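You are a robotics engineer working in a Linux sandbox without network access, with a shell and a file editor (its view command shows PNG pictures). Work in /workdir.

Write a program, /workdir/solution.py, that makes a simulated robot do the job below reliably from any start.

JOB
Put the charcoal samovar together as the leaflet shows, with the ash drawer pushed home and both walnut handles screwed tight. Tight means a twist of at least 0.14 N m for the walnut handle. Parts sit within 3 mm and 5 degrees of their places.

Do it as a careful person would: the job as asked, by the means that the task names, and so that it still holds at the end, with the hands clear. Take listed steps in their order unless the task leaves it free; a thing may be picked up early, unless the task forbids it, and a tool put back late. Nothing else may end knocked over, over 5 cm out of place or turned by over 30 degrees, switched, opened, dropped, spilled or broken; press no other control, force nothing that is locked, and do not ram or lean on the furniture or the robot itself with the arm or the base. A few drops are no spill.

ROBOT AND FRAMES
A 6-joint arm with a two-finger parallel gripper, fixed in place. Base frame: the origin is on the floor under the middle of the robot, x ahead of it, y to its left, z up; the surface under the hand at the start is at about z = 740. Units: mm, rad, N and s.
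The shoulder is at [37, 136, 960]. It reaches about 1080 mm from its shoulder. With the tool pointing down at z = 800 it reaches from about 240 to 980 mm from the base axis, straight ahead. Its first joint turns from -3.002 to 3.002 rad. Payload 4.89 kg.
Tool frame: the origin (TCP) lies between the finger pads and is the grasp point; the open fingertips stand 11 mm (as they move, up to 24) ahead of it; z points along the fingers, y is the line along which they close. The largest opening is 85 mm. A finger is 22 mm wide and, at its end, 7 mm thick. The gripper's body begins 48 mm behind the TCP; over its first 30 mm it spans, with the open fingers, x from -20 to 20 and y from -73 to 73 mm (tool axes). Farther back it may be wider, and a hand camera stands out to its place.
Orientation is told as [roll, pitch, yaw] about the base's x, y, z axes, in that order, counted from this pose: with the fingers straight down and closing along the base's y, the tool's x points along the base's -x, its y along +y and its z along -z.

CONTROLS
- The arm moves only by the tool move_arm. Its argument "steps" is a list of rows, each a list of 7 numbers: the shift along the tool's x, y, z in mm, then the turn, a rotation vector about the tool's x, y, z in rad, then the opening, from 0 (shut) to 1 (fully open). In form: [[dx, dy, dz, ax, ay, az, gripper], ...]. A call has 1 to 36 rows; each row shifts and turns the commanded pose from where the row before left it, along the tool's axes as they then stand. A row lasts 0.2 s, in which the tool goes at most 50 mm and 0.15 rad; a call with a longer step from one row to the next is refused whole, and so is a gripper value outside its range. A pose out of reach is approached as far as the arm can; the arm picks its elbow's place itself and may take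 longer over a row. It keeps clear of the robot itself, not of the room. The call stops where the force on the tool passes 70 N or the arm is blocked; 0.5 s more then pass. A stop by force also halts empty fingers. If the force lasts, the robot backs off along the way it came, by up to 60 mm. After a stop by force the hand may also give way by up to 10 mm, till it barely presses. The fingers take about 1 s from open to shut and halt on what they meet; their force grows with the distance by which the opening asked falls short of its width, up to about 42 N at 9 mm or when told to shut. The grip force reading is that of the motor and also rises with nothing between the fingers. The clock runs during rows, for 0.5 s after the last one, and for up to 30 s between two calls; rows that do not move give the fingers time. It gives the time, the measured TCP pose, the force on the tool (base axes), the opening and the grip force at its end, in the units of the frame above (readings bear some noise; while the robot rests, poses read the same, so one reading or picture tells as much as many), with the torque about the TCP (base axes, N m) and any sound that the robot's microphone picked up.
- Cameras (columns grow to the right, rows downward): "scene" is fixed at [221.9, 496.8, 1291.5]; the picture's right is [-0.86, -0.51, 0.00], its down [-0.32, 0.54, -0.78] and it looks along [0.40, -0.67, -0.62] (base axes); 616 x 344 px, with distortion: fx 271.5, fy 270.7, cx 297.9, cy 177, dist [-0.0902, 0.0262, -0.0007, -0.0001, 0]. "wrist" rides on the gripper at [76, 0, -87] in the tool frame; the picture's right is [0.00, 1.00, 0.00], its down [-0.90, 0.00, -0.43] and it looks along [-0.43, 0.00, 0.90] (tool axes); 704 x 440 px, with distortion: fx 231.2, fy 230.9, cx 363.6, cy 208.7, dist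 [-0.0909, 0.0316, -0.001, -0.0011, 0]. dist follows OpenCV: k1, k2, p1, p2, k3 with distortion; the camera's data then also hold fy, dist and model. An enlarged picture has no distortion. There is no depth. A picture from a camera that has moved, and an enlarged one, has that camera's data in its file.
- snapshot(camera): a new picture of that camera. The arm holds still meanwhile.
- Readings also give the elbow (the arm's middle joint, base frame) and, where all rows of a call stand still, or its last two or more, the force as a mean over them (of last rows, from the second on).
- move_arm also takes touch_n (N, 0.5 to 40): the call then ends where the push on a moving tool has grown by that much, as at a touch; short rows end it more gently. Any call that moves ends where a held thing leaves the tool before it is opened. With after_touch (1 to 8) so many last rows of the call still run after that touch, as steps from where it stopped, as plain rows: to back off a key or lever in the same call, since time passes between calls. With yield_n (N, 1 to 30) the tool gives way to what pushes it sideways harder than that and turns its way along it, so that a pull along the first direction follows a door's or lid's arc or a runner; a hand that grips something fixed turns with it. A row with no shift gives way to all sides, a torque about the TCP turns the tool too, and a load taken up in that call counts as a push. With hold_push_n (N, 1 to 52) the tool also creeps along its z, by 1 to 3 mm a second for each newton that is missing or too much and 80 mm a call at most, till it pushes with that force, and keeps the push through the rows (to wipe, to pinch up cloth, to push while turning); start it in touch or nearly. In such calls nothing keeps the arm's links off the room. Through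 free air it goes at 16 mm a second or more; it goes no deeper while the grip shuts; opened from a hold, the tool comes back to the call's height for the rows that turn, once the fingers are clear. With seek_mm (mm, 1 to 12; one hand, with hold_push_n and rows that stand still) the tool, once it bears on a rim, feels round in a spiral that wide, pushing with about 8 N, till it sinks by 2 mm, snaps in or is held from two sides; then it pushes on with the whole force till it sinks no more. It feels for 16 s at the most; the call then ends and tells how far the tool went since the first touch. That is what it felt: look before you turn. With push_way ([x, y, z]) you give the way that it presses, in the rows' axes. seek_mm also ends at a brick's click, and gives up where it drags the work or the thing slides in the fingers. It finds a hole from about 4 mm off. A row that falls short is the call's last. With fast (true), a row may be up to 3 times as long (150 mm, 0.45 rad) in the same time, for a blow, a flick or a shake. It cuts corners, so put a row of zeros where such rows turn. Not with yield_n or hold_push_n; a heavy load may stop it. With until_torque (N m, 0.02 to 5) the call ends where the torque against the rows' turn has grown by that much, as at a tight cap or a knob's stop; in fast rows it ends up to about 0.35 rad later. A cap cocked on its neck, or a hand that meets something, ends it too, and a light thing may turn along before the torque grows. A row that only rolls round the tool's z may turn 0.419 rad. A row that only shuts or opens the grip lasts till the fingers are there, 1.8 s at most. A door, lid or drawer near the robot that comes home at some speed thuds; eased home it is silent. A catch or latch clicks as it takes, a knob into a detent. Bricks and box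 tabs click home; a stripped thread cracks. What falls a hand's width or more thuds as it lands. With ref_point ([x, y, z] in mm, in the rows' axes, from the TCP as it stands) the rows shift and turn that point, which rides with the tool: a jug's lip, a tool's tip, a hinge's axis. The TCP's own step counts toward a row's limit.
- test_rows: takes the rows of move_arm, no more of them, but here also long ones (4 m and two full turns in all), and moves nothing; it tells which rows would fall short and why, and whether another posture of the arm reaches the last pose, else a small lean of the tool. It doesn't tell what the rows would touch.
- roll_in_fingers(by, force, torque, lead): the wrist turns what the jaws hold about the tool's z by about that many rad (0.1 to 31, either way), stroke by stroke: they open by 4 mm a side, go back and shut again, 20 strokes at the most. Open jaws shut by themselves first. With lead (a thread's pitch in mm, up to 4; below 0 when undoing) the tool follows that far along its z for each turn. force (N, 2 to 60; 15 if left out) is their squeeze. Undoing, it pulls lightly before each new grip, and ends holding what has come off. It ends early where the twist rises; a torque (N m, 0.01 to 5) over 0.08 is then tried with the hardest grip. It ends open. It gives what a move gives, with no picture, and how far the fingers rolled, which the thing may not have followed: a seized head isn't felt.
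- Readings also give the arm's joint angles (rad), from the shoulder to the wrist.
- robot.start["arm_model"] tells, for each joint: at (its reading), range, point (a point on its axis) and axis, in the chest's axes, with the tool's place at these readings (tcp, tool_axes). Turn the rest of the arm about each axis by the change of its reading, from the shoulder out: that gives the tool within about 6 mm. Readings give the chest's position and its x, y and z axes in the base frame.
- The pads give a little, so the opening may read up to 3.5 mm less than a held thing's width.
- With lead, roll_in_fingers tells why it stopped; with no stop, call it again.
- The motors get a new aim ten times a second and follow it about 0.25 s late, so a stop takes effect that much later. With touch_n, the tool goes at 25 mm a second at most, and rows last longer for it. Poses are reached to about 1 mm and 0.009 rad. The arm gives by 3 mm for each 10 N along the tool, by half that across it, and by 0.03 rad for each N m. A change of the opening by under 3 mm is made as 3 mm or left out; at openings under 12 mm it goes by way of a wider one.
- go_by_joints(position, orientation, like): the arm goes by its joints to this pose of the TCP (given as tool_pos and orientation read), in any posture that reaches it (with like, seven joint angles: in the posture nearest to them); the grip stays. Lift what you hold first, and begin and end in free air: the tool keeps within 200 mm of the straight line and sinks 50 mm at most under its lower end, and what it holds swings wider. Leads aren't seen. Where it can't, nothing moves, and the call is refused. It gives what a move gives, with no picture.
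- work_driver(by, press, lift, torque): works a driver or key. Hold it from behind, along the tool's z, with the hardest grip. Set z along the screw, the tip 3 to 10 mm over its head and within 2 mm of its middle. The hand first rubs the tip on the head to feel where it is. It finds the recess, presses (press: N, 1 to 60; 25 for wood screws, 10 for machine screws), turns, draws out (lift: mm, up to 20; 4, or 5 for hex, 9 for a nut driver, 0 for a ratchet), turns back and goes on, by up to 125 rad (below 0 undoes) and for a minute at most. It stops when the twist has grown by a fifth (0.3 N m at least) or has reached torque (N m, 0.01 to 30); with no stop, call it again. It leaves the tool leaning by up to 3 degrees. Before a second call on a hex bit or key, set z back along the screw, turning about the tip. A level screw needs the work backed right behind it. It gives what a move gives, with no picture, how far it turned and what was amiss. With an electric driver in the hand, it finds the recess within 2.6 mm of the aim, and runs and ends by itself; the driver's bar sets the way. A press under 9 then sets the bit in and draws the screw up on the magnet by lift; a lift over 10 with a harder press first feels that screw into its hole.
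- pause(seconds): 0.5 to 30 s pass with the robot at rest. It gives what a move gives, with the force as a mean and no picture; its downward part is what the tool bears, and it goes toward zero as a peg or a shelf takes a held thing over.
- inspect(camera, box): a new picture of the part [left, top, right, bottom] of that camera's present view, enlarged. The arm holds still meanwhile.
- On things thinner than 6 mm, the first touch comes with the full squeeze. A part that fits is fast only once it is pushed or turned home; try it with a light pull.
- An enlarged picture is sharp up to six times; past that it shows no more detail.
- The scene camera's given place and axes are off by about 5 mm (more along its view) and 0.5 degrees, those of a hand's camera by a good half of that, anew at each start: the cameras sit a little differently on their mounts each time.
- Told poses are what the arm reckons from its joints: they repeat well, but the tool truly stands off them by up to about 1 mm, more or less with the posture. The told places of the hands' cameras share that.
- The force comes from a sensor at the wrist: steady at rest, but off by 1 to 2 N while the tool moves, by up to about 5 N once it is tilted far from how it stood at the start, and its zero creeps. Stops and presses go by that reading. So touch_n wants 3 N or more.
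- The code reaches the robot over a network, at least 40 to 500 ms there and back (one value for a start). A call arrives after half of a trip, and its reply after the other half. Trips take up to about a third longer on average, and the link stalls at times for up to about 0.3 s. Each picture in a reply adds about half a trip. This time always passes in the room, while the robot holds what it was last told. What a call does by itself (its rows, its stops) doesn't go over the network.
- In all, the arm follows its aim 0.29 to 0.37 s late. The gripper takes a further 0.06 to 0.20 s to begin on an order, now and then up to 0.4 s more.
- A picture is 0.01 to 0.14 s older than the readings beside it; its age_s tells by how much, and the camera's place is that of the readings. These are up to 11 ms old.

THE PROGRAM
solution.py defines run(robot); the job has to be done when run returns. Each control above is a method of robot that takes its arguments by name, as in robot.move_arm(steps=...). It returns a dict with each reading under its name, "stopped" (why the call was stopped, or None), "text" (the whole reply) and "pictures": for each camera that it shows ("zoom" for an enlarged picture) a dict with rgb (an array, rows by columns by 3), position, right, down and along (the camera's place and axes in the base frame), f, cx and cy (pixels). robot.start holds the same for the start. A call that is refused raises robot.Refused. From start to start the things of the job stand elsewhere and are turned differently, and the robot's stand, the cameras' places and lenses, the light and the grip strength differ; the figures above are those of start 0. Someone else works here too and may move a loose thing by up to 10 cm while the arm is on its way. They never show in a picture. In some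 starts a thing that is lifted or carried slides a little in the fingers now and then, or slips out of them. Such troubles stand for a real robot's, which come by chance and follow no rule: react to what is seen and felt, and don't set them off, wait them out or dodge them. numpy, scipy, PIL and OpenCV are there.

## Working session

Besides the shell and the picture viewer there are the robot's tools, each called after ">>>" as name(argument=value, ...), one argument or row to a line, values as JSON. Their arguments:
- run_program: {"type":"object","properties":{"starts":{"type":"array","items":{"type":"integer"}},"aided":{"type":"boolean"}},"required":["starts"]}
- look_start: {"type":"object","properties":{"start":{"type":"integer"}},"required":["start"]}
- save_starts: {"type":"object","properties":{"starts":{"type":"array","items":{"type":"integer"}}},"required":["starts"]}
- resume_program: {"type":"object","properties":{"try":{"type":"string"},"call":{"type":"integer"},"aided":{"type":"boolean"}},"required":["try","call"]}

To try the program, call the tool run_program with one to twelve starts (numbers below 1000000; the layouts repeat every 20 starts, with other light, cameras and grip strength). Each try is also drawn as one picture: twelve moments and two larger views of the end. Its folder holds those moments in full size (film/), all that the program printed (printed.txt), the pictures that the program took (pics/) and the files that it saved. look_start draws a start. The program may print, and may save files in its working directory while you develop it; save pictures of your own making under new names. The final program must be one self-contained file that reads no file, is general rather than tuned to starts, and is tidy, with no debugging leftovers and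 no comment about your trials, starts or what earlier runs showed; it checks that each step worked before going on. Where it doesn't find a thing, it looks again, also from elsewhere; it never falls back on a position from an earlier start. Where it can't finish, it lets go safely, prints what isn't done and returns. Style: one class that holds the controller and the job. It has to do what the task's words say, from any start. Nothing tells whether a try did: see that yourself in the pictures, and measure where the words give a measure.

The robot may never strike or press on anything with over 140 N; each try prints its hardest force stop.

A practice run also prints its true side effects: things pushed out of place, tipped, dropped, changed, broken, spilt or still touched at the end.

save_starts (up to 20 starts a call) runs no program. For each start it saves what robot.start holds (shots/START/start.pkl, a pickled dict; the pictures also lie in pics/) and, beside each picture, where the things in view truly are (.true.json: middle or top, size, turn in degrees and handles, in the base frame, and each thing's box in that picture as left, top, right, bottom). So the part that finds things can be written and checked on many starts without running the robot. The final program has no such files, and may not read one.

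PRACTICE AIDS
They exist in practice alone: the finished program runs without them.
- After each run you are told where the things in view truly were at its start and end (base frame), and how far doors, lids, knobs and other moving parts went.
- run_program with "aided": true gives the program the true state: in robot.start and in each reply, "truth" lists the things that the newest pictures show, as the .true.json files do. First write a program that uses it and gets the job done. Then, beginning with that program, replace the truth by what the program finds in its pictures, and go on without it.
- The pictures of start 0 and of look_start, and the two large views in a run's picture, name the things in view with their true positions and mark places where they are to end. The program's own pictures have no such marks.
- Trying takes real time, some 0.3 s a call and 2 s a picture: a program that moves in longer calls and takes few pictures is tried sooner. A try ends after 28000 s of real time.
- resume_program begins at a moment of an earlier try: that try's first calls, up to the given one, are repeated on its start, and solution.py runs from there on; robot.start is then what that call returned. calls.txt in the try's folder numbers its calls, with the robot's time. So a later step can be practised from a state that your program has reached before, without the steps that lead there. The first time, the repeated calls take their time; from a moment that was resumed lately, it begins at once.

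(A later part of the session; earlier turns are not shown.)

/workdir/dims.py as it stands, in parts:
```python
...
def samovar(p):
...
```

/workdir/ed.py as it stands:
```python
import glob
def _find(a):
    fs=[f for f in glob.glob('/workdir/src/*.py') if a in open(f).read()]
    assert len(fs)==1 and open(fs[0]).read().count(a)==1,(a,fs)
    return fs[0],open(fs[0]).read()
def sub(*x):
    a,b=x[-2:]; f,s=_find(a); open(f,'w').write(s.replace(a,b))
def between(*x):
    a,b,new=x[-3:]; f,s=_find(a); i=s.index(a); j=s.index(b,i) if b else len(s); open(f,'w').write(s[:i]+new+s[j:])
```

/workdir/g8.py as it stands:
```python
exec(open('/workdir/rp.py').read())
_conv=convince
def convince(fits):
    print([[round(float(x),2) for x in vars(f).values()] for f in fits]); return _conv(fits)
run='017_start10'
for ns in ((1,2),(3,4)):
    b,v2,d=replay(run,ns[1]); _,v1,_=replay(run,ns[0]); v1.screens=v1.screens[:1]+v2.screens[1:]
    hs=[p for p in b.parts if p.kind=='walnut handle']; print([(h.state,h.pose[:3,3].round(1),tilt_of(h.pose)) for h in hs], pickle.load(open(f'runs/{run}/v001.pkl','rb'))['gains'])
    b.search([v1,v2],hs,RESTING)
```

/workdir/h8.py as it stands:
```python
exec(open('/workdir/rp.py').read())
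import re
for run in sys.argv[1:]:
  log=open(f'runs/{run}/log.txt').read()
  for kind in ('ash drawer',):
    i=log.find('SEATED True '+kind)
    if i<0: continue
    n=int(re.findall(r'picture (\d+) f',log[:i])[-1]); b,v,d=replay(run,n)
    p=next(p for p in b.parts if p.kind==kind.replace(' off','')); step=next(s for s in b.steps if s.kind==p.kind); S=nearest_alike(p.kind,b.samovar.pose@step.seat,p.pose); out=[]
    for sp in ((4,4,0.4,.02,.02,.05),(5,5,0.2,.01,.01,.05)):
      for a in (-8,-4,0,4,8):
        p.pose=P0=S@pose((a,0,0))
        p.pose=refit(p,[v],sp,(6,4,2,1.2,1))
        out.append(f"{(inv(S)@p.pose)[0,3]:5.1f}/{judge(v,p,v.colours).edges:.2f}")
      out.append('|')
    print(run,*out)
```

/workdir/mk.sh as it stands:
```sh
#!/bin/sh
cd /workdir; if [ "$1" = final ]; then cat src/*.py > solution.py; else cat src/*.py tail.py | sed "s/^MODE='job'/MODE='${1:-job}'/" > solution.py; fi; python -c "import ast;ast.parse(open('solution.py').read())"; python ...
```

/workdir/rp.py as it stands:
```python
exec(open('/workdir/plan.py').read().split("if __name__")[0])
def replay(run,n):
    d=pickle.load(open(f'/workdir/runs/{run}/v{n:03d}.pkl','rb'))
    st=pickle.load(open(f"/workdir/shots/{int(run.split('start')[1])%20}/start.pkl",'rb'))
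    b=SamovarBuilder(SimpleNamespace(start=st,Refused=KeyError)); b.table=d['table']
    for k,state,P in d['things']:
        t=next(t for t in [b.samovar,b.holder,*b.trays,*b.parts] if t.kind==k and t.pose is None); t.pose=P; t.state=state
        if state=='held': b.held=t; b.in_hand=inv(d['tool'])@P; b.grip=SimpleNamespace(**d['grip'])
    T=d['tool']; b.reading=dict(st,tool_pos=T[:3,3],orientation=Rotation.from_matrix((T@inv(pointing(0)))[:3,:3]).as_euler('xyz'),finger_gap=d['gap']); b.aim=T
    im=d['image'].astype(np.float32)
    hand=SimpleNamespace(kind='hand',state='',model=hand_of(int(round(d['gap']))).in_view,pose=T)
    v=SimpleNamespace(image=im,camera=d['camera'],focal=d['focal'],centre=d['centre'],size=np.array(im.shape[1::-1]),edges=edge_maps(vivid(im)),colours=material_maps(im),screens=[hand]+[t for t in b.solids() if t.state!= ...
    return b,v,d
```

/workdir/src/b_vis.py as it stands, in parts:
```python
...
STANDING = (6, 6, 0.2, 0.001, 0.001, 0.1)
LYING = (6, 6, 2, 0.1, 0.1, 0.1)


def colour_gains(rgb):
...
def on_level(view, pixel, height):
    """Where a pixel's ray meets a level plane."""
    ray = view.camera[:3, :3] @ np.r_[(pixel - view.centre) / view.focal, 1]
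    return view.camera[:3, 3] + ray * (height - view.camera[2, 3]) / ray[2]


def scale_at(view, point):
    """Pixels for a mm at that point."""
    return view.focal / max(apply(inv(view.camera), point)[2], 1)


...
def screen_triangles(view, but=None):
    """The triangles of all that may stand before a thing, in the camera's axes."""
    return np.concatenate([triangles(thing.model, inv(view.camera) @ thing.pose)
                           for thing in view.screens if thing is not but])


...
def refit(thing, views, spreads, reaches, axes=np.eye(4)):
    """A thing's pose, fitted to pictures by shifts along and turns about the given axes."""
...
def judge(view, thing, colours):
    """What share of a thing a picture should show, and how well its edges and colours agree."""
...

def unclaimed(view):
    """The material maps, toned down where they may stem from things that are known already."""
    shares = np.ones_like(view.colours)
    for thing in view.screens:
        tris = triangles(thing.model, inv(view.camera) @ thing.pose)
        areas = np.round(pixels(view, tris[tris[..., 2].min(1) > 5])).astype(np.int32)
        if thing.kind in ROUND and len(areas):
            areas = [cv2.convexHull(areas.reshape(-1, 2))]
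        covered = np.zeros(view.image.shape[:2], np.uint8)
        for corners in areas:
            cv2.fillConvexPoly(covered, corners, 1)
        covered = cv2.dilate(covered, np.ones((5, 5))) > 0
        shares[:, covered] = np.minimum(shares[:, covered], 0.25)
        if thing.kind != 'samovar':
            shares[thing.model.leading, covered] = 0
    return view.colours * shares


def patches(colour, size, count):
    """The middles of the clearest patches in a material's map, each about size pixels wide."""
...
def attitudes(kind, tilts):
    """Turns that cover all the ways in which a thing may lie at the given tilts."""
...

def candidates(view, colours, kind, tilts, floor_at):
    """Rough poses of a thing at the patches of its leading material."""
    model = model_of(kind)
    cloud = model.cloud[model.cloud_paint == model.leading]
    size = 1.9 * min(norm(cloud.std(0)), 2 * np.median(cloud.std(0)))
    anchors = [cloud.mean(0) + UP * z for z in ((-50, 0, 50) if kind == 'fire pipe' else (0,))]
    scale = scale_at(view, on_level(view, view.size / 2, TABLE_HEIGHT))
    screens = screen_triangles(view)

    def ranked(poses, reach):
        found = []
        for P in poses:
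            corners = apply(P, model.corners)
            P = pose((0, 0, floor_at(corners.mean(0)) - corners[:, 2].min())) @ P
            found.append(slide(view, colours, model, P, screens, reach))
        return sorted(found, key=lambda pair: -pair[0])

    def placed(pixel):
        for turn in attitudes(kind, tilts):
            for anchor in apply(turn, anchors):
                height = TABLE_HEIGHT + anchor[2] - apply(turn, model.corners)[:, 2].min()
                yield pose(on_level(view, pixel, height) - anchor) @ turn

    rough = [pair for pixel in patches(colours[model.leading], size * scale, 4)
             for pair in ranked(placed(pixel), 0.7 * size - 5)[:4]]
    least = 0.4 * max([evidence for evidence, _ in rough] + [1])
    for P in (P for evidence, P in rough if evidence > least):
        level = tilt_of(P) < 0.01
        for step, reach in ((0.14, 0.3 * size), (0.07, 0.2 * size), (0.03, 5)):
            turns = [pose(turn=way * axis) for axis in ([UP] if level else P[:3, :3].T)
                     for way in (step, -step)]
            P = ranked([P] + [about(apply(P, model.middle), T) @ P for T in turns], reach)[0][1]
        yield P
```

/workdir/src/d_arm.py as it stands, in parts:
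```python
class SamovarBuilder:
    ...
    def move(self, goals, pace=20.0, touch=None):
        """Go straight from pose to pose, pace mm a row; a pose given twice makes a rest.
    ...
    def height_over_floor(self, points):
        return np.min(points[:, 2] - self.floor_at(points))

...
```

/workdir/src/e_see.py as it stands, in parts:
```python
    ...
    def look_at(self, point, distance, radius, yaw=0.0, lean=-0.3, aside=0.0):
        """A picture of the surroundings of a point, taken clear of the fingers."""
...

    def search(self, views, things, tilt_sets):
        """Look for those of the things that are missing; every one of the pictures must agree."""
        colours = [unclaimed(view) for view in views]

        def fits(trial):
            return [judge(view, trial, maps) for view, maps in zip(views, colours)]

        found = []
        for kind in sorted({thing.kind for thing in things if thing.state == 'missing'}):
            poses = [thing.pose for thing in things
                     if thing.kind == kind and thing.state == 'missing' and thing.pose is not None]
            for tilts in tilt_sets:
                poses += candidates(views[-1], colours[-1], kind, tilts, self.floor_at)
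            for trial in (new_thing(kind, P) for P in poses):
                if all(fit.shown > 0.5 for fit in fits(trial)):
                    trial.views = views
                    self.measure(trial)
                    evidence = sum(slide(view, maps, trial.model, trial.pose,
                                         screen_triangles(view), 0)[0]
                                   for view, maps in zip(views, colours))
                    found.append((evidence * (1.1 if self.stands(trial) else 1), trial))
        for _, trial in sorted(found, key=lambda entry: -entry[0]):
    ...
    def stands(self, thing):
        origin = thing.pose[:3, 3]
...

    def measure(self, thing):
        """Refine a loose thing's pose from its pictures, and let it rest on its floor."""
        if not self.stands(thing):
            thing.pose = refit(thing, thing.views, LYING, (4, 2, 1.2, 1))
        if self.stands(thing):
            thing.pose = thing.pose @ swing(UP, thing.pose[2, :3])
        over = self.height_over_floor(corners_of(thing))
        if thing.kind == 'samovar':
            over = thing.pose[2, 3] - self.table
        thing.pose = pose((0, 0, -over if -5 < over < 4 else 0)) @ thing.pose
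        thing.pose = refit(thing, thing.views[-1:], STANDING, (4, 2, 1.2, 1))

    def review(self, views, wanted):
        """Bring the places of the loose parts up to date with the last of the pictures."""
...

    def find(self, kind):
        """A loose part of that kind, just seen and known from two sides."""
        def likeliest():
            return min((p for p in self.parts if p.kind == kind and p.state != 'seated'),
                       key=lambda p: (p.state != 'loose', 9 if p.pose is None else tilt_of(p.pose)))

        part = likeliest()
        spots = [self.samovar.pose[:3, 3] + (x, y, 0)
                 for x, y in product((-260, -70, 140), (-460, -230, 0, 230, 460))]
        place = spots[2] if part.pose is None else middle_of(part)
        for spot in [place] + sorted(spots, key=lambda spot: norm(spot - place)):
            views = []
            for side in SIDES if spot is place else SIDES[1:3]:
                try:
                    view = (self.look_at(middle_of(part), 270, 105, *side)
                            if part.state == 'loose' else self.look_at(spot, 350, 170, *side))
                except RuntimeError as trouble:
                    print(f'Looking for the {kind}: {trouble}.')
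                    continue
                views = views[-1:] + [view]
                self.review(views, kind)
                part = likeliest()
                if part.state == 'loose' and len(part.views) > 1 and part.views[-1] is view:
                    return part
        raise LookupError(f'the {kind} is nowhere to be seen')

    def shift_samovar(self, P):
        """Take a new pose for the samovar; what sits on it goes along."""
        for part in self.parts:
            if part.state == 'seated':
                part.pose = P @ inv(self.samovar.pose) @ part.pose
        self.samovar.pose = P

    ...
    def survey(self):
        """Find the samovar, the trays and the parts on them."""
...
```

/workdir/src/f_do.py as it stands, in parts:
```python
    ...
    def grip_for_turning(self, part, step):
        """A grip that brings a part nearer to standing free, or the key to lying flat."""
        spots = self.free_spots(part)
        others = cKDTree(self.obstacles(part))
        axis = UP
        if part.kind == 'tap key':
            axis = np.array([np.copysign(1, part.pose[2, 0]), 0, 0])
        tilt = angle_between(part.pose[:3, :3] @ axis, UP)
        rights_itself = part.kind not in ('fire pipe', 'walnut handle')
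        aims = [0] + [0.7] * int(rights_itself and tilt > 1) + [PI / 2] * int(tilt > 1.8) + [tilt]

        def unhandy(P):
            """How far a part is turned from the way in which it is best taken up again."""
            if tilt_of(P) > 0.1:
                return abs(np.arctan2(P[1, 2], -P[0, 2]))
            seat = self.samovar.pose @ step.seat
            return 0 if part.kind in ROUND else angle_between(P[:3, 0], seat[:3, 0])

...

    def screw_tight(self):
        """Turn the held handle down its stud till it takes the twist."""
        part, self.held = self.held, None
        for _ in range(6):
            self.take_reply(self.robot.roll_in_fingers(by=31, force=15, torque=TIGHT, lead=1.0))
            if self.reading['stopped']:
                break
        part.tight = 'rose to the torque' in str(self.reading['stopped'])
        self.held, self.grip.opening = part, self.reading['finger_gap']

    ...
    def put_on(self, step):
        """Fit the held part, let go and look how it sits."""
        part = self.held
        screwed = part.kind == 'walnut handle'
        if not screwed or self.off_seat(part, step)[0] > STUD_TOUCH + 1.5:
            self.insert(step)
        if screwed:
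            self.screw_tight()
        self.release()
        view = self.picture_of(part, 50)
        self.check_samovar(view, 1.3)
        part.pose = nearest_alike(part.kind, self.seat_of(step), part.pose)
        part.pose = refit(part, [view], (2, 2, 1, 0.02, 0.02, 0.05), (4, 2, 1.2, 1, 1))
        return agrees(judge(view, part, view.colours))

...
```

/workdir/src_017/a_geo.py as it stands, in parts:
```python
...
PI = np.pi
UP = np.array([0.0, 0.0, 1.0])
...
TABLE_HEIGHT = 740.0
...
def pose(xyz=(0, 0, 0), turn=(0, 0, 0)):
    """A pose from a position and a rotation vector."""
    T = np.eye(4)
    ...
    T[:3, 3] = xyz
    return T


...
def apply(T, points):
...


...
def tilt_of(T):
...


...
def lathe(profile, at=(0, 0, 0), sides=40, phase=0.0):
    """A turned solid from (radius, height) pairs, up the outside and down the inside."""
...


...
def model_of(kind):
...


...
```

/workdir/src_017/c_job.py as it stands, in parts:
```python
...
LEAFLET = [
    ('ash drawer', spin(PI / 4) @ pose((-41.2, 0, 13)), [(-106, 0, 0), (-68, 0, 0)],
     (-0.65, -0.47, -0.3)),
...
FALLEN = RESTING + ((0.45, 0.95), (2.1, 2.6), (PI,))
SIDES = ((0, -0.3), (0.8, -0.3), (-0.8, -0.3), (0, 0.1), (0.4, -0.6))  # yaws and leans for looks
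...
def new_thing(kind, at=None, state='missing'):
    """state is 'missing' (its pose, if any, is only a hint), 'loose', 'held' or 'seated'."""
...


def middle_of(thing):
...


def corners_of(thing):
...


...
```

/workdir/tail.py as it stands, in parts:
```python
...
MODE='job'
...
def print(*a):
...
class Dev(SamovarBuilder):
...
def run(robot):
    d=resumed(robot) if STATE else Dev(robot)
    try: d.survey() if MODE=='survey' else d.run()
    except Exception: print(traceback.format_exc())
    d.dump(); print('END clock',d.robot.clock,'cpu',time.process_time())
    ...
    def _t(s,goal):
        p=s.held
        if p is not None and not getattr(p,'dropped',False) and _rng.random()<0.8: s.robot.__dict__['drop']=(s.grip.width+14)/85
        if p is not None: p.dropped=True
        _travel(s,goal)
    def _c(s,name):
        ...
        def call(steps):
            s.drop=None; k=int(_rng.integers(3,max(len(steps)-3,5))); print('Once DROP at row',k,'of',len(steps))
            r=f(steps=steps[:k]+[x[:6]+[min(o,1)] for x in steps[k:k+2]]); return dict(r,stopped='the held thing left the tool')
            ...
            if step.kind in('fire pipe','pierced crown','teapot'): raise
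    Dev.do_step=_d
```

```bash
cd /workdir && python - <<'E'
from ed import *
sub("pose((-41.2, 0, 13)), [(-106, 0, 0), (-68, 0, 0)],","pose((-41.2, 0, 12.4)), [(-106, 0, 0.6), (-68, 0, 0.6)],")
sub('''    def screw_tight(self):''','''    def centre(self, step):
        """Shift a part of the stack onto the samovar's axis, so that the plays do not add up."""
        for _ in range(3):
            off = (self.samovar.pose @ step.seat - self.held.pose)[:3, 3] * (1, 1, 0)
            if norm(off) < 0.7:
                break
            self.move([pose(2 * UP) @ self.aim, pose(2 * UP + off) @ self.aim], pace=2, touch=6)
            self.move([pose(-6 * UP) @ self.aim], pace=2, touch=4)

    def screw_tight(self):''')
sub('''        if screwed:
            self.screw_tight()
''','''        if screwed:
            self.screw_tight()
        if step.sits_on:
            self.centre(step)
''')
sub('''        part.pose = refit(part, [view], (2, 2, 1, 0.02, 0.02, 0.05), (4, 2, 1.2, 1, 1))
''','''        shifts = (5, 5, 0.2) if part.kind == 'ash drawer' else (2, 2, 1)
        part.pose = refit(part, [view], (*shifts, 0.015, 0.015, 0.05), (5, 3, 2, 1.2, 1))
''')
E
./mk.sh; awk 'length>100' src/*.py; grep -h -E "Once|SEATED False" runs/018_*/log.txt | sort | uniq -c | cut -c1-100;  grep -n -B3 -A12 "Once" runs/018_start47/log.txt | cut -c1-240
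```

```text
      1 Once more: the drip bowl slipped.
      2 Once more: the fire pipe slipped.
      1 Once more: the pierced crown is no longer there.
      1 Once more: the pierced crown slipped.
      1 Once more: the teapot lid is no longer there.
      2 Once more: the walnut handle is no longer there.
      1 SEATED False ash drawer off [-2.0, -1.5, -1.4] [ 0.002  0.009 -0.001]
      1 SEATED False ash drawer off [-2.7, -0.9, -1.0] [ 0.    -0.     0.009]
      1 SEATED False teapot off [0.8, -2.8, -0.5] [-0.     0.005  0.001]
      1 SEATED False teapot off [1.0, -3.1, -0.7] [-0.004  0.005  0.001]
      1 SEATED False teapot off [1.2, -2.6, -0.8] [-0.003  0.002  0.   ]
      1 SEATED False teapot off [1.4, -3.0, -0.7] [-0.003  0.001  0.001]
279-   #182 t753 move_arm n8 {'touch_n': 6} [640.8, -393.9, 779.8] [-0.009, 0.004, -0.023] F[-0.1, -0.1, -0.4] gap 82.1   
280-   #183 t755 move_arm n2  [640.7, -394.1, 780.3] [-0.007, 0.005, -0.023] F[0.3, -0.2, -0.8] gap 60.5   
281-   #184 t756 move_arm n25  [650.5, -368.2, 841.1] [-0.005, 0.007, -0.024] F[-0.5, 0.1, -0.2] gap 10.3  stopped in row 6: the held thing left the tool; the commanded pose is  
282:Once more: the pierced crown slipped.
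283-   #185 t760 move_arm n12  [589.8, -368.4, 1012.7] [-0.005, -0.302, 0.002] F[1.4, 0.8, -0.6] gap 85.1   
284-   #186 picture 47 f=387
285-      cpu 0.1 | amovar:l s0.48 e0.73 c0.90  | holder:l s1.00 e0.79 c0.52  | tray:l s0.65 e0.89 c0.59  | drawer:s s0.55 e0.65 c0.89  | p bowl:s s0.92 e0.71 c0.90  | ap key:s s0.31 e0.52 c0.97  | handle:s s0.36 e0.61 c0.53  | nk lid:s s0.
286-   #187 t763 move_arm n14  [609.1, -412.6, 1011.4] [0.005, -0.306, 0.798] F[0.3, 1.0, -0.8] gap 85.1   
287-   #188 picture 48 f=385
288-PICK pierced crown [639.8, -392.7, 743.3] tilt 0.00 cost 0.21 open 82 [-0.52 -0.    0.  ] -> [-0.  0. -0.]
289-      cpu 5.6 | amovar:l s0.34 e0.78 c0.84  | holder:l s0.94 e0.73 c0.47  | tray:l s0.33 e0.95 c0.64  | tray:l s0.70 e0.89 c0.73  | drawer:s s0.60 e0.62 c0.83  | p bowl:s s0.96 e0.75 c0.90  |  crown:l s1.00 e0.88 c0.76  | teapot:l s0.13
290-   #189 t773 move_arm n18  [639.5, -392.2, 923.5] [-0.007, 0.002, -0.52] F[0.0, -0.3, -0.1] gap 82.3   
291-   #190 t778 move_arm n20 {'touch_n': 8} [639.6, -392.4, 830.3] [0.002, 0.0, -0.529] F[-0.5, -0.4, -0.3] gap 82.3   
292-   #191 picture 49 f=752
293:Once more: the pierced crown is no longer there.
294-      cpu 0.1 | tray:l s0.23 e0.61 c0.89 
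295-   #192 t782 move_arm n14  [579.8, -392.9, 1012.0] [-0.005, -0.3, 0.001] F[1.2, 0.3, -0.2] gap 85.1   
296-   #193 picture 50 f=387
297-      cpu 0.1 | amovar:l s0.49 e0.78 c0.92  | holder:l s1.00 e0.75 c0.51  | tray:l s0.60 e0.92 c0.74  | drawer:s s0.60 e0.67 c0.86  | p bowl:s s0.65 e0.72 c0.95  | handle:s s0.18 e0.60 c0.32 
298-   #194 t785 move_arm n14  [597.7, -436.6, 1012.3] [0.002, -0.306, 0.798] F[0.5, 0.8, -0.5] gap 85.1   
299-   #195 picture 51 f=386
300-PICK pierced crown [578.4, -372.2, 743.3] tilt 0.00 cost 0.05 open 82 [-0.  0.  0.] -> [-0.  0. -0.]
301-      cpu 5.3 | amovar:l s0.26 e0.81 c0.81  | holder:l s1.00 e0.74 c0.44  | tray:l s0.28 e0.95 c0.60  | tray:l s0.81 e0.88 c0.73  | drawer:s s0.58 e0.60 c0.84  | p bowl:s s0.95 e0.72 c0.90  |  crown:l s1.00 e0.87 c0.76 
302-   #196 t794 move_arm n14  [578.9, -372.7, 923.3] [-0.003, -0.002, 0.005] F[-0.4, -0.1, 0.3] gap 82.3   
303-   #197 t799 move_arm n20 {'touch_n': 8} [578.3, -372.5, 829.9] [-0.002, 0.0, -0.003] F[-0.4, 0.5, -0.4] gap 82.3   
304-   #198 picture 52 f=648
305-      cpu 0.1 |  crown:l s1.00 e0.89 c0.81 
```

```bash
cd /workdir && grep -E "PICK|SEATED|Once|push_home|seek|left the" runs/018_start53/log.txt runs/018_start44/log.txt | cut -c1-220 | sed 's/runs.018_//;s/.log.txt//' | head -70
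```

```text
start53:PICK ash drawer [404.1, -249.1, 744.5] tilt 0.00 cost 0.88 open 38 [ 1.51  0.47 -0.03] -> [ 0.79  0.33 -0.33]
start53:      push_home True off seat [0.1, 0.6, 0.5]
start53:SEATED False ash drawer off [-2.0, -1.5, -1.4] [ 0.002  0.009 -0.001]
start53:SEATED False ash drawer off [-2.7, -0.9, -1.0] [ 0.    -0.     0.009]
start53:PICK ash drawer [662.6, 0.8, 752.5] tilt 0.00 cost 0.67 open 38 [ 0.8   0.34 -0.33] -> [ 0.79  0.33 -0.33]
start53:      push_home True off seat [0.2, 0.3, -0.2]
start53:SEATED True ash drawer off [-1.4, -1.7, -1.0] [0.002 0.017 0.001]
start53:PICK drip bowl [424.5, 387.0, 744.6] tilt 0.00 cost 0.83 open 78 [ 0.54  0.24 -0.41] -> [ 0.    0.   -0.47]
start53:   #73 t256 move_arm n13 {'touch_n': 8} [511.6, 30.6, 829.7] [-0.009, -0.477, 0.007] F[-0.8, 0.0, 0.6] gap 12.8  stopped in row 6: the held thing left the tool; the commanded pose is  
start53:Once more: the drip bowl slipped.
start53:PICK drip bowl [512.8, 27.5, 740.5] tilt 0.00 cost 0.05 open 78 [-0.    0.   -0.63] -> [ 0.    0.   -0.63]
start53:      push_home True off seat [0.6, 0.2, -0.7]
start53:SEATED True drip bowl off [-0.1, 0.3, -0.4] [-0.003 -0.008 -0.   ]
start53:PICK tap key [478.3, -340.9, 744.5] tilt 0.00 cost 0.08 open 54 [-0.07 -0.01 -0.16] -> [ 0.01  0.   -0.16]
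start53:      push_home True off seat [0.7, -0.1, -2.0]
start53:SEATED True tap key off [-0.2, -0.0, -0.7] [ 0.002  0.011 -0.006]
start53:PICK walnut handle [488.8, -176.4, 744.5] tilt 0.00 cost 0.29 open 49 [ 0.79  0.   -0.  ] -> [-0.78 -0.    0.  ]
start53:      push_home True off seat [0.0, 0.2, 6.0]
start53:SEATED True walnut handle off [-0.5, 0.4, -0.2] [-0.013 -0.008  0.   ]
start53:PICK walnut handle [501.4, -236.7, 757.5] tilt 1.56 cost 1.88 open 49 [-0.65 -0.47 -0.61] -> [0.   0.   0.79]
start53:PICK walnut handle [469.6, -226.7, 744.5] tilt 0.00 cost 0.05 open 49 [ 0.01 -0.    0.  ] -> [-0.78  0.    0.  ]
start53:      push_home True off seat [-0.0, -0.2, 5.9]
start53:SEATED True walnut handle off [-0.6, -0.0, -0.2] [ 0.013 -0.008  0.   ]
start53:PICK fire pipe [558.7, -336.4, 744.5] tilt 0.00 cost 0.06 open 58 [-0.02 -0.    0.  ] -> [ 0.  0. -0.]
start53:   #180 t834 move_arm n30  [561.6, -329.9, 910.2] [0.002, -0.003, -0.017] F[-0.5, 0.2, -0.2] gap 0.0  stopped in row 5: the held thing left the tool; the commanded pose is  
start53:Once more: the fire pipe slipped.
start53:PICK fire pipe [558.3, -336.3, 744.5] tilt 0.00 cost 0.21 open 58 [-0.52 -0.    0.  ] -> [ 0.  0. -0.]
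start53:   #191 t874 move_arm n30  [602.9, -216.1, 936.2] [-0.007, 0.004, -0.349] F[-0.6, -0.2, -0.1] gap 0.0  stopped in row 12: the held thing left the tool; the commanded pose is 
start53:Once more: the fire pipe slipped.
start53:PICK fire pipe [576.8, -260.2, 744.5] tilt 0.00 cost 0.05 open 58 [-0.  0.  0.] -> [ 0.  0. -0.]
start53:      push_home True off seat [-0.2, -0.3, -1.0]
start53:SEATED True fire pipe off [-1.4, -0.8, -0.8] [-0.002  0.01  -0.   ]
start53:PICK tank lid [558.4, 376.3, 744.7] tilt 0.00 cost 0.06 open 74 [-0.02  0.   -0.  ] -> [ 0.  0. -0.]
start53:      push_home True off seat [0.9, 0.0, -0.1]
start53:SEATED True tank lid off [-0.2, -0.4, 0.0] [-0.003  0.002  0.   ]
start53:PICK pierced crown [566.5, -186.3, 744.5] tilt 0.00 cost 0.05 open 82 [-0. -0.  0.] -> [ 0.  0. -0.]
start53:      push_home True off seat [1.0, 0.1, 0.3]
start53:SEATED True pierced crown off [0.6, -0.4, -0.5] [-0.005  0.005 -0.   ]
start53:PICK teapot [464.7, 255.3, 744.5] tilt 0.00 cost 0.07 open 74 [-0.06  0.    0.  ] -> [-0.26  0.   -0.  ]
start53:      push_home True off seat [0.1, 0.3, -0.1]
start53:SEATED True teapot off [0.7, -0.2, -0.5] [-0.     0.003  0.001]
start53:PICK teapot lid [600.5, 248.9, 744.6] tilt 0.00 cost 0.05 open 38 [-0.01 -0.   -0.  ] -> [ 0.  0. -0.]
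start53:      push_home True off seat [0.2, -0.4, -0.6]
start53:SEATED True teapot lid off [1.0, -0.8, -0.1] [-0.003 -0.003  0.   ]
start44:PICK ash drawer [569.7, -408.2, 743.7] tilt 0.00 cost 0.90 open 38 [1.57 0.47 0.  ] -> [ 0.79  0.33 -0.33]
start44:      push_home True off seat [-2.3, -2.0, 0.3]
start44:SEATED True ash drawer off [-0.7, -0.8, -0.5] [ 0.002 -0.007  0.002]
start44:PICK drip bowl [564.1, 258.1, 743.8] tilt 0.00 cost 0.75 open 78 [ 0.27  0.13 -0.45] -> [ 0.    0.   -0.47]
start44:      push_home True off seat [0.1, -0.4, -0.4]
start44:SEATED True drip bowl off [-0.2, -0.3, -0.2] [ 0.    -0.004  0.   ]
start44:PICK tap key [649.8, -495.0, 743.7] tilt 0.00 cost 0.06 open 54 [ 0.    0.   -0.16] -> [ 0.   -0.   -0.16]
start44:      push_home True off seat [0.6, 0.1, -1.7]
start44:SEATED True tap key off [-0.2, -0.1, -0.6] [-0.004  0.017  0.009]
start44:PICK walnut handle [649.7, -330.0, 743.7] tilt 0.00 cost 0.05 open 49 [0. 0. 0.] -> [ 0.78 -0.    0.  ]
start44:      push_home True off seat [0.2, 0.4, 6.1]
start44:SEATED True walnut handle off [-0.2, -0.8, -0.1] [ 0.012 -0.002 -0.   ]
start44:PICK walnut handle [726.0, -427.8, 757.3] tilt 1.57 cost 1.92 open 40 [ 0.42  0.32 -0.72] -> [ 0.79 -0.56  0.56]
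start44:PICK walnut handle [680.0, -426.2, 743.7] tilt 0.00 cost 0.05 open 49 [-0.01 -0.   -0.  ] -> [0.79 0.   0.  ]
start44:      push_home True off seat [-0.0, 0.3, 5.5]
start44:SEATED True walnut handle off [-0.5, 0.7, 1.0] [-0.011  0.012  0.   ]
start44:PICK fire pipe [729.9, -485.1, 743.7] tilt 0.00 cost 0.07 open 58 [ 0.05 -0.    0.  ] -> [-0.  0. -0.]
start44:      push_home True off seat [0.4, -1.1, -1.3]
start44:SEATED True fire pipe off [-0.6, -0.9, -0.5] [-0.     0.008  0.   ]
start44:PICK tank lid [694.8, 228.3, 744.0] tilt 0.00 cost 0.06 open 74 [-0.02  0.   -0.  ] -> [-0.  0. -0.]
start44:      push_home True off seat [0.6, 0.5, 0.2]
start44:SEATED True tank lid off [0.3, -1.3, -0.1] [-0.003  0.001  0.   ]
start44:PICK pierced crown [727.9, -334.9, 743.7] tilt 0.00 cost 0.06 open 82 [ 0.03 -0.    0.  ] -> [-0.  0. -0.]
start44:      push_home True off seat [0.6, 0.2, -0.2]
start44:SEATED True pierced crown off [0.7, -1.3, -0.3] [-0.003  0.007  0.   ]
start44:PICK teapot [584.5, 122.6, 743.7] tilt 0.00 cost 0.07 open 74 [ 0.06 -0.    0.  ] -> [-0.  0. -0.]
```

```bash
cd /workdir && python - <<'E'
from ed import *
sub('''def unclaimed(view):
    """The material maps, toned down where they may stem from things that are known already."""''','''def unclaimed(view, share):
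    """The material maps, toned down to a share where they may stem from known things."""''')
sub("np.minimum(shares[:, covered], 0.25)","np.minimum(shares[:, covered], share)")
between('def candidates(view','    screens = screen_triangles(view)\n\n    def ranked','''def candidates(view, colours, kind, tilts, floor_at, spots=None):
    """Rough poses of a thing at the given spots, or else at patches of its leading material."""
    model = model_of(kind)
    cloud = model.cloud[model.cloud_paint == model.leading]
    size = 1.9 * min(norm(cloud.std(0)), 2 * np.median(cloud.std(0)))
    anchors = [cloud.mean(0) + UP * z for z in ((-50, 0, 50) if kind == 'fire pipe' else (0,))]
    scale = scale_at(view, on_level(view, view.size / 2, TABLE_HEIGHT))
''')
between('''    def placed(pixel):''','''    least = 0.4''','''    def at_patch(pixel):
        for turn in attitudes(kind, tilts):
            for anchor in apply(turn, anchors):
                height = TABLE_HEIGHT + anchor[2] - apply(turn, model.corners)[:, 2].min()
                yield pose(on_level(view, pixel, height) - anchor) @ turn

    def at_spot(spot):
        return [pose(spot - apply(turn, model.middle)) @ turn for turn in attitudes(kind, tilts)]

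    if spots is None:
        rough = [pair for pixel in patches(colours[model.leading], size * scale, 4)
                 for pair in ranked(at_patch(pixel), 0.7 * size - 5)[:4]]
    else:
        rough = [pair for spot in spots for pair in ranked(at_spot(spot), 30)[:2]]
''')
between('''    def search(self, views''','''            for trial in (new_thing(kind, P) for P in poses):''','''    def search(self, views, things, tilt_sets, perch=None):
        """Look for those of the things that are missing; every one of the pictures must agree.

        A perch is a set of points, all at one height, on the samovar itself."""
        share = 0.25 if perch is None else 1
        floor_at = self.floor_at if perch is None else lambda point: perch[0, 2]
        colours = [unclaimed(view, share) for view in views]

        def fits(trial):
            return [judge(view, trial, maps) for view, maps in zip(views, colours)]

        found = []
        for kind in sorted({thing.kind for thing in things if thing.state == 'missing'}):
            poses = [thing.pose for thing in things
                     if thing.kind == kind and thing.state == 'missing' and thing.pose is not None]
            for tilts in tilt_sets:
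                poses += candidates(views[-1], colours[-1], kind, tilts, floor_at, perch)
''')
sub("                    colours = [unclaimed(view) for view in views]\n\n","                    colours = [unclaimed(view, share) for view in views]\n\n")
sub('''        if not self.stands(thing):
            thing.pose = refit(thing, thing.views, LYING, (4, 2, 1.2, 1))
''','''        if self.height_over_floor(corners_of(thing)) > 15 and len(thing.views) > 1:
            thing.pose = refit(thing, thing.views, PERCHED, (12, 8, 6, 4, 2))
        if not self.stands(thing):
            thing.pose = refit(thing, thing.views, LYING, (4, 2, 1.2, 1))
''')
sub("LYING = (6, 6, 2, 0.1, 0.1, 0.1)\n","LYING = (6, 6, 2, 0.1, 0.1, 0.1)\nPERCHED = (12, 12, 12, 0.15, 0.15, 0.15)\n")
between('''    def find(self, kind):''','''    def shift_samovar''','''    def perches(self, kind):
        """Where a fallen part may lie on the samovar: on its top, at its seat or on its plate."""
        covered = any(part.kind == 'tank lid' and part.state == 'seated' for part in self.parts)
        seat = next(step.seat[:3, 3] for step in self.steps if step.kind == kind)
        top = np.r_[np.zeros((1, 3)), lathe([(42, 0)], sides=6)[0]] + UP * (155 if covered else 64)
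        plate = [(x, y, 12) for x, y in product((-130, -80), (-45, 0, 45))]
        return [apply(self.samovar.pose, points) for points in (top, [seat + 5 * UP], plate)]

    def find(self, kind):
        """A loose part of that kind, just seen and known from two sides."""
        fellows = [part for part in self.parts if part.kind == kind]

        def likeliest():
            return min((p for p in fellows if p.state != 'seated'),
                       key=lambda p: (p.state != 'loose', 9 if p.pose is None else tilt_of(p.pose)))

        part = likeliest()
        spots = [self.samovar.pose[:3, 3] + (x, y, 0)
                 for x, y in product((-260, -70, 140), (-460, -230, 0, 230, 460))]
        place = spots[2] if part.pose is None else middle_of(part)
        spots.sort(key=lambda spot: norm(spot - place))
        on_samovar = middle_of(self.samovar) + 40 * UP
        for spot in [place, on_samovar] + spots:
            views = []
            for side in SIDES if spot is place or spot is on_samovar else SIDES[1:3]:
                try:
                    view = (self.look_at(middle_of(part), 270, 105, *side)
                            if part.state == 'loose' else self.look_at(spot, 350, 170, *side))
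                except RuntimeError as trouble:
                    print(f'Looking for the {kind}: {trouble}.')
                    continue
                views = views[-1:] + [view]
                self.review(views, kind)
                for perch in self.perches(kind) if spot is on_samovar and len(views) > 1 else ():
                    self.search(views, fellows, FALLEN, perch)
                part = likeliest()
                if part.state == 'loose' and len(part.views) > 1 and part.views[-1] is view:
                    return part
        raise LookupError(f'the {kind} is nowhere to be seen')

''')
sub("aims = [0] + [0.7] * int(rights_itself and tilt > 1) + [PI / 2] * int(tilt > 1.8) + [tilt]",
    "aims = [0] + [aim for aim in (0.7, 1.05) if rights_itself and tilt > aim + 0.3]\n        aims += [PI / 2] * int(tilt > 1.8) + [tilt]")
E
python - <<'E'
s=open('/workdir/tail.py').read()
s=s.replace("k=int(_rng.integers(3,max(len(steps)-3,5)));","k=int(_rng.integers(int(len(steps)*0.55) if 'late' in MODE else 3,max(len(steps)-3,5)));")
s=s.replace("    try: d.survey() if MODE","    if 'top' in MODE: d.steps=d.steps[5:]\n    if 'low' in MODE: d.steps=d.steps[:5]\n    try: d.survey() if MODE")
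s=s.replace("_rng.random()<0.8:","_rng.random()<(0.8 if 'late' not in MODE else 1.0 if 'low' in MODE else 0.6):")
s=s.replace("    Dev.do_step=_d\n","    Dev.do_step=_d; Dev.look_over=lambda s: [setattr(t,'part',t.part or t) for t in s.steps]\n")
open('/workdir/tail.py','w').write(s)
E
./mk.sh drop_late_top; awk 'length>100' src/*.py; python g8.py; python h8.py $(cd runs; ls -d 018_*)
```

```text
[('loose', array([ 649.5, -280.3,  743.8]), 2.896236952923454e-05), ('missing', array([ 682.5, -361.8,  756.2]), 1.533614129808453)] [0.98958333 0.94512195 0.90163934]
[[1.0, 0.73, 0.86], [1.0, 0.73, 0.84]]
[('loose', array([ 649.4, -280.1,  743.8]), 9.518082040526343e-06), ('missing', array([ 682.5, -361.8,  756.2]), 1.533614129808453)] [0.98958333 0.94512195 0.90163934]
[[1.0, 0.74, 0.82], [1.0, 0.7, 0.84]]
018_start42  -0.3/0.81   0.0/0.81  -0.9/0.82  -0.6/0.83   0.7/0.81 |  -0.5/0.83  -0.9/0.82  -0.9/0.82  -0.8/0.83  -0.8/0.83 |
018_start44  -0.8/0.73  -0.6/0.73  -1.2/0.73  -2.8/0.75   0.4/0.71 |  -0.9/0.73  -2.4/0.73  -2.6/0.72  -2.4/0.73  -2.2/0.72 |
018_start45   0.1/0.80   0.6/0.81   1.0/0.81  -1.0/0.78   1.4/0.78 |   0.2/0.79   0.0/0.81   0.7/0.80   0.8/0.80   0.8/0.80 |
018_start47  -0.5/0.75  -0.1/0.74   0.1/0.75  -2.7/0.74   0.6/0.75 |  -0.5/0.76  -0.4/0.76  -0.3/0.76  -0.1/0.76   0.0/0.75 |
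018_start49  -0.6/0.70  -0.5/0.70  -0.1/0.69   0.1/0.69   0.3/0.69 |  -0.6/0.71  -0.5/0.72  -0.4/0.69  -0.4/0.69  -0.2/0.70 |
018_start51  -0.2/0.72   0.1/0.71  -2.1/0.74  -2.1/0.74   0.8/0.71 |  -0.2/0.71  -0.3/0.72  -1.1/0.74  -1.6/0.73  -0.0/0.72 |
018_start53  -0.6/0.75  -0.4/0.75  -2.8/0.76  -0.0/0.75   0.1/0.75 |  -0.6/0.76  -0.5/0.76  -0.4/0.75  -0.3/0.74  -0.3/0.75 |
018_start59   0.2/0.76   0.4/0.77  -1.0/0.76   0.1/0.78   1.0/0.76 |  -0.1/0.78   0.0/0.78  -0.2/0.78  -0.2/0.78   0.3/0.76 |
```

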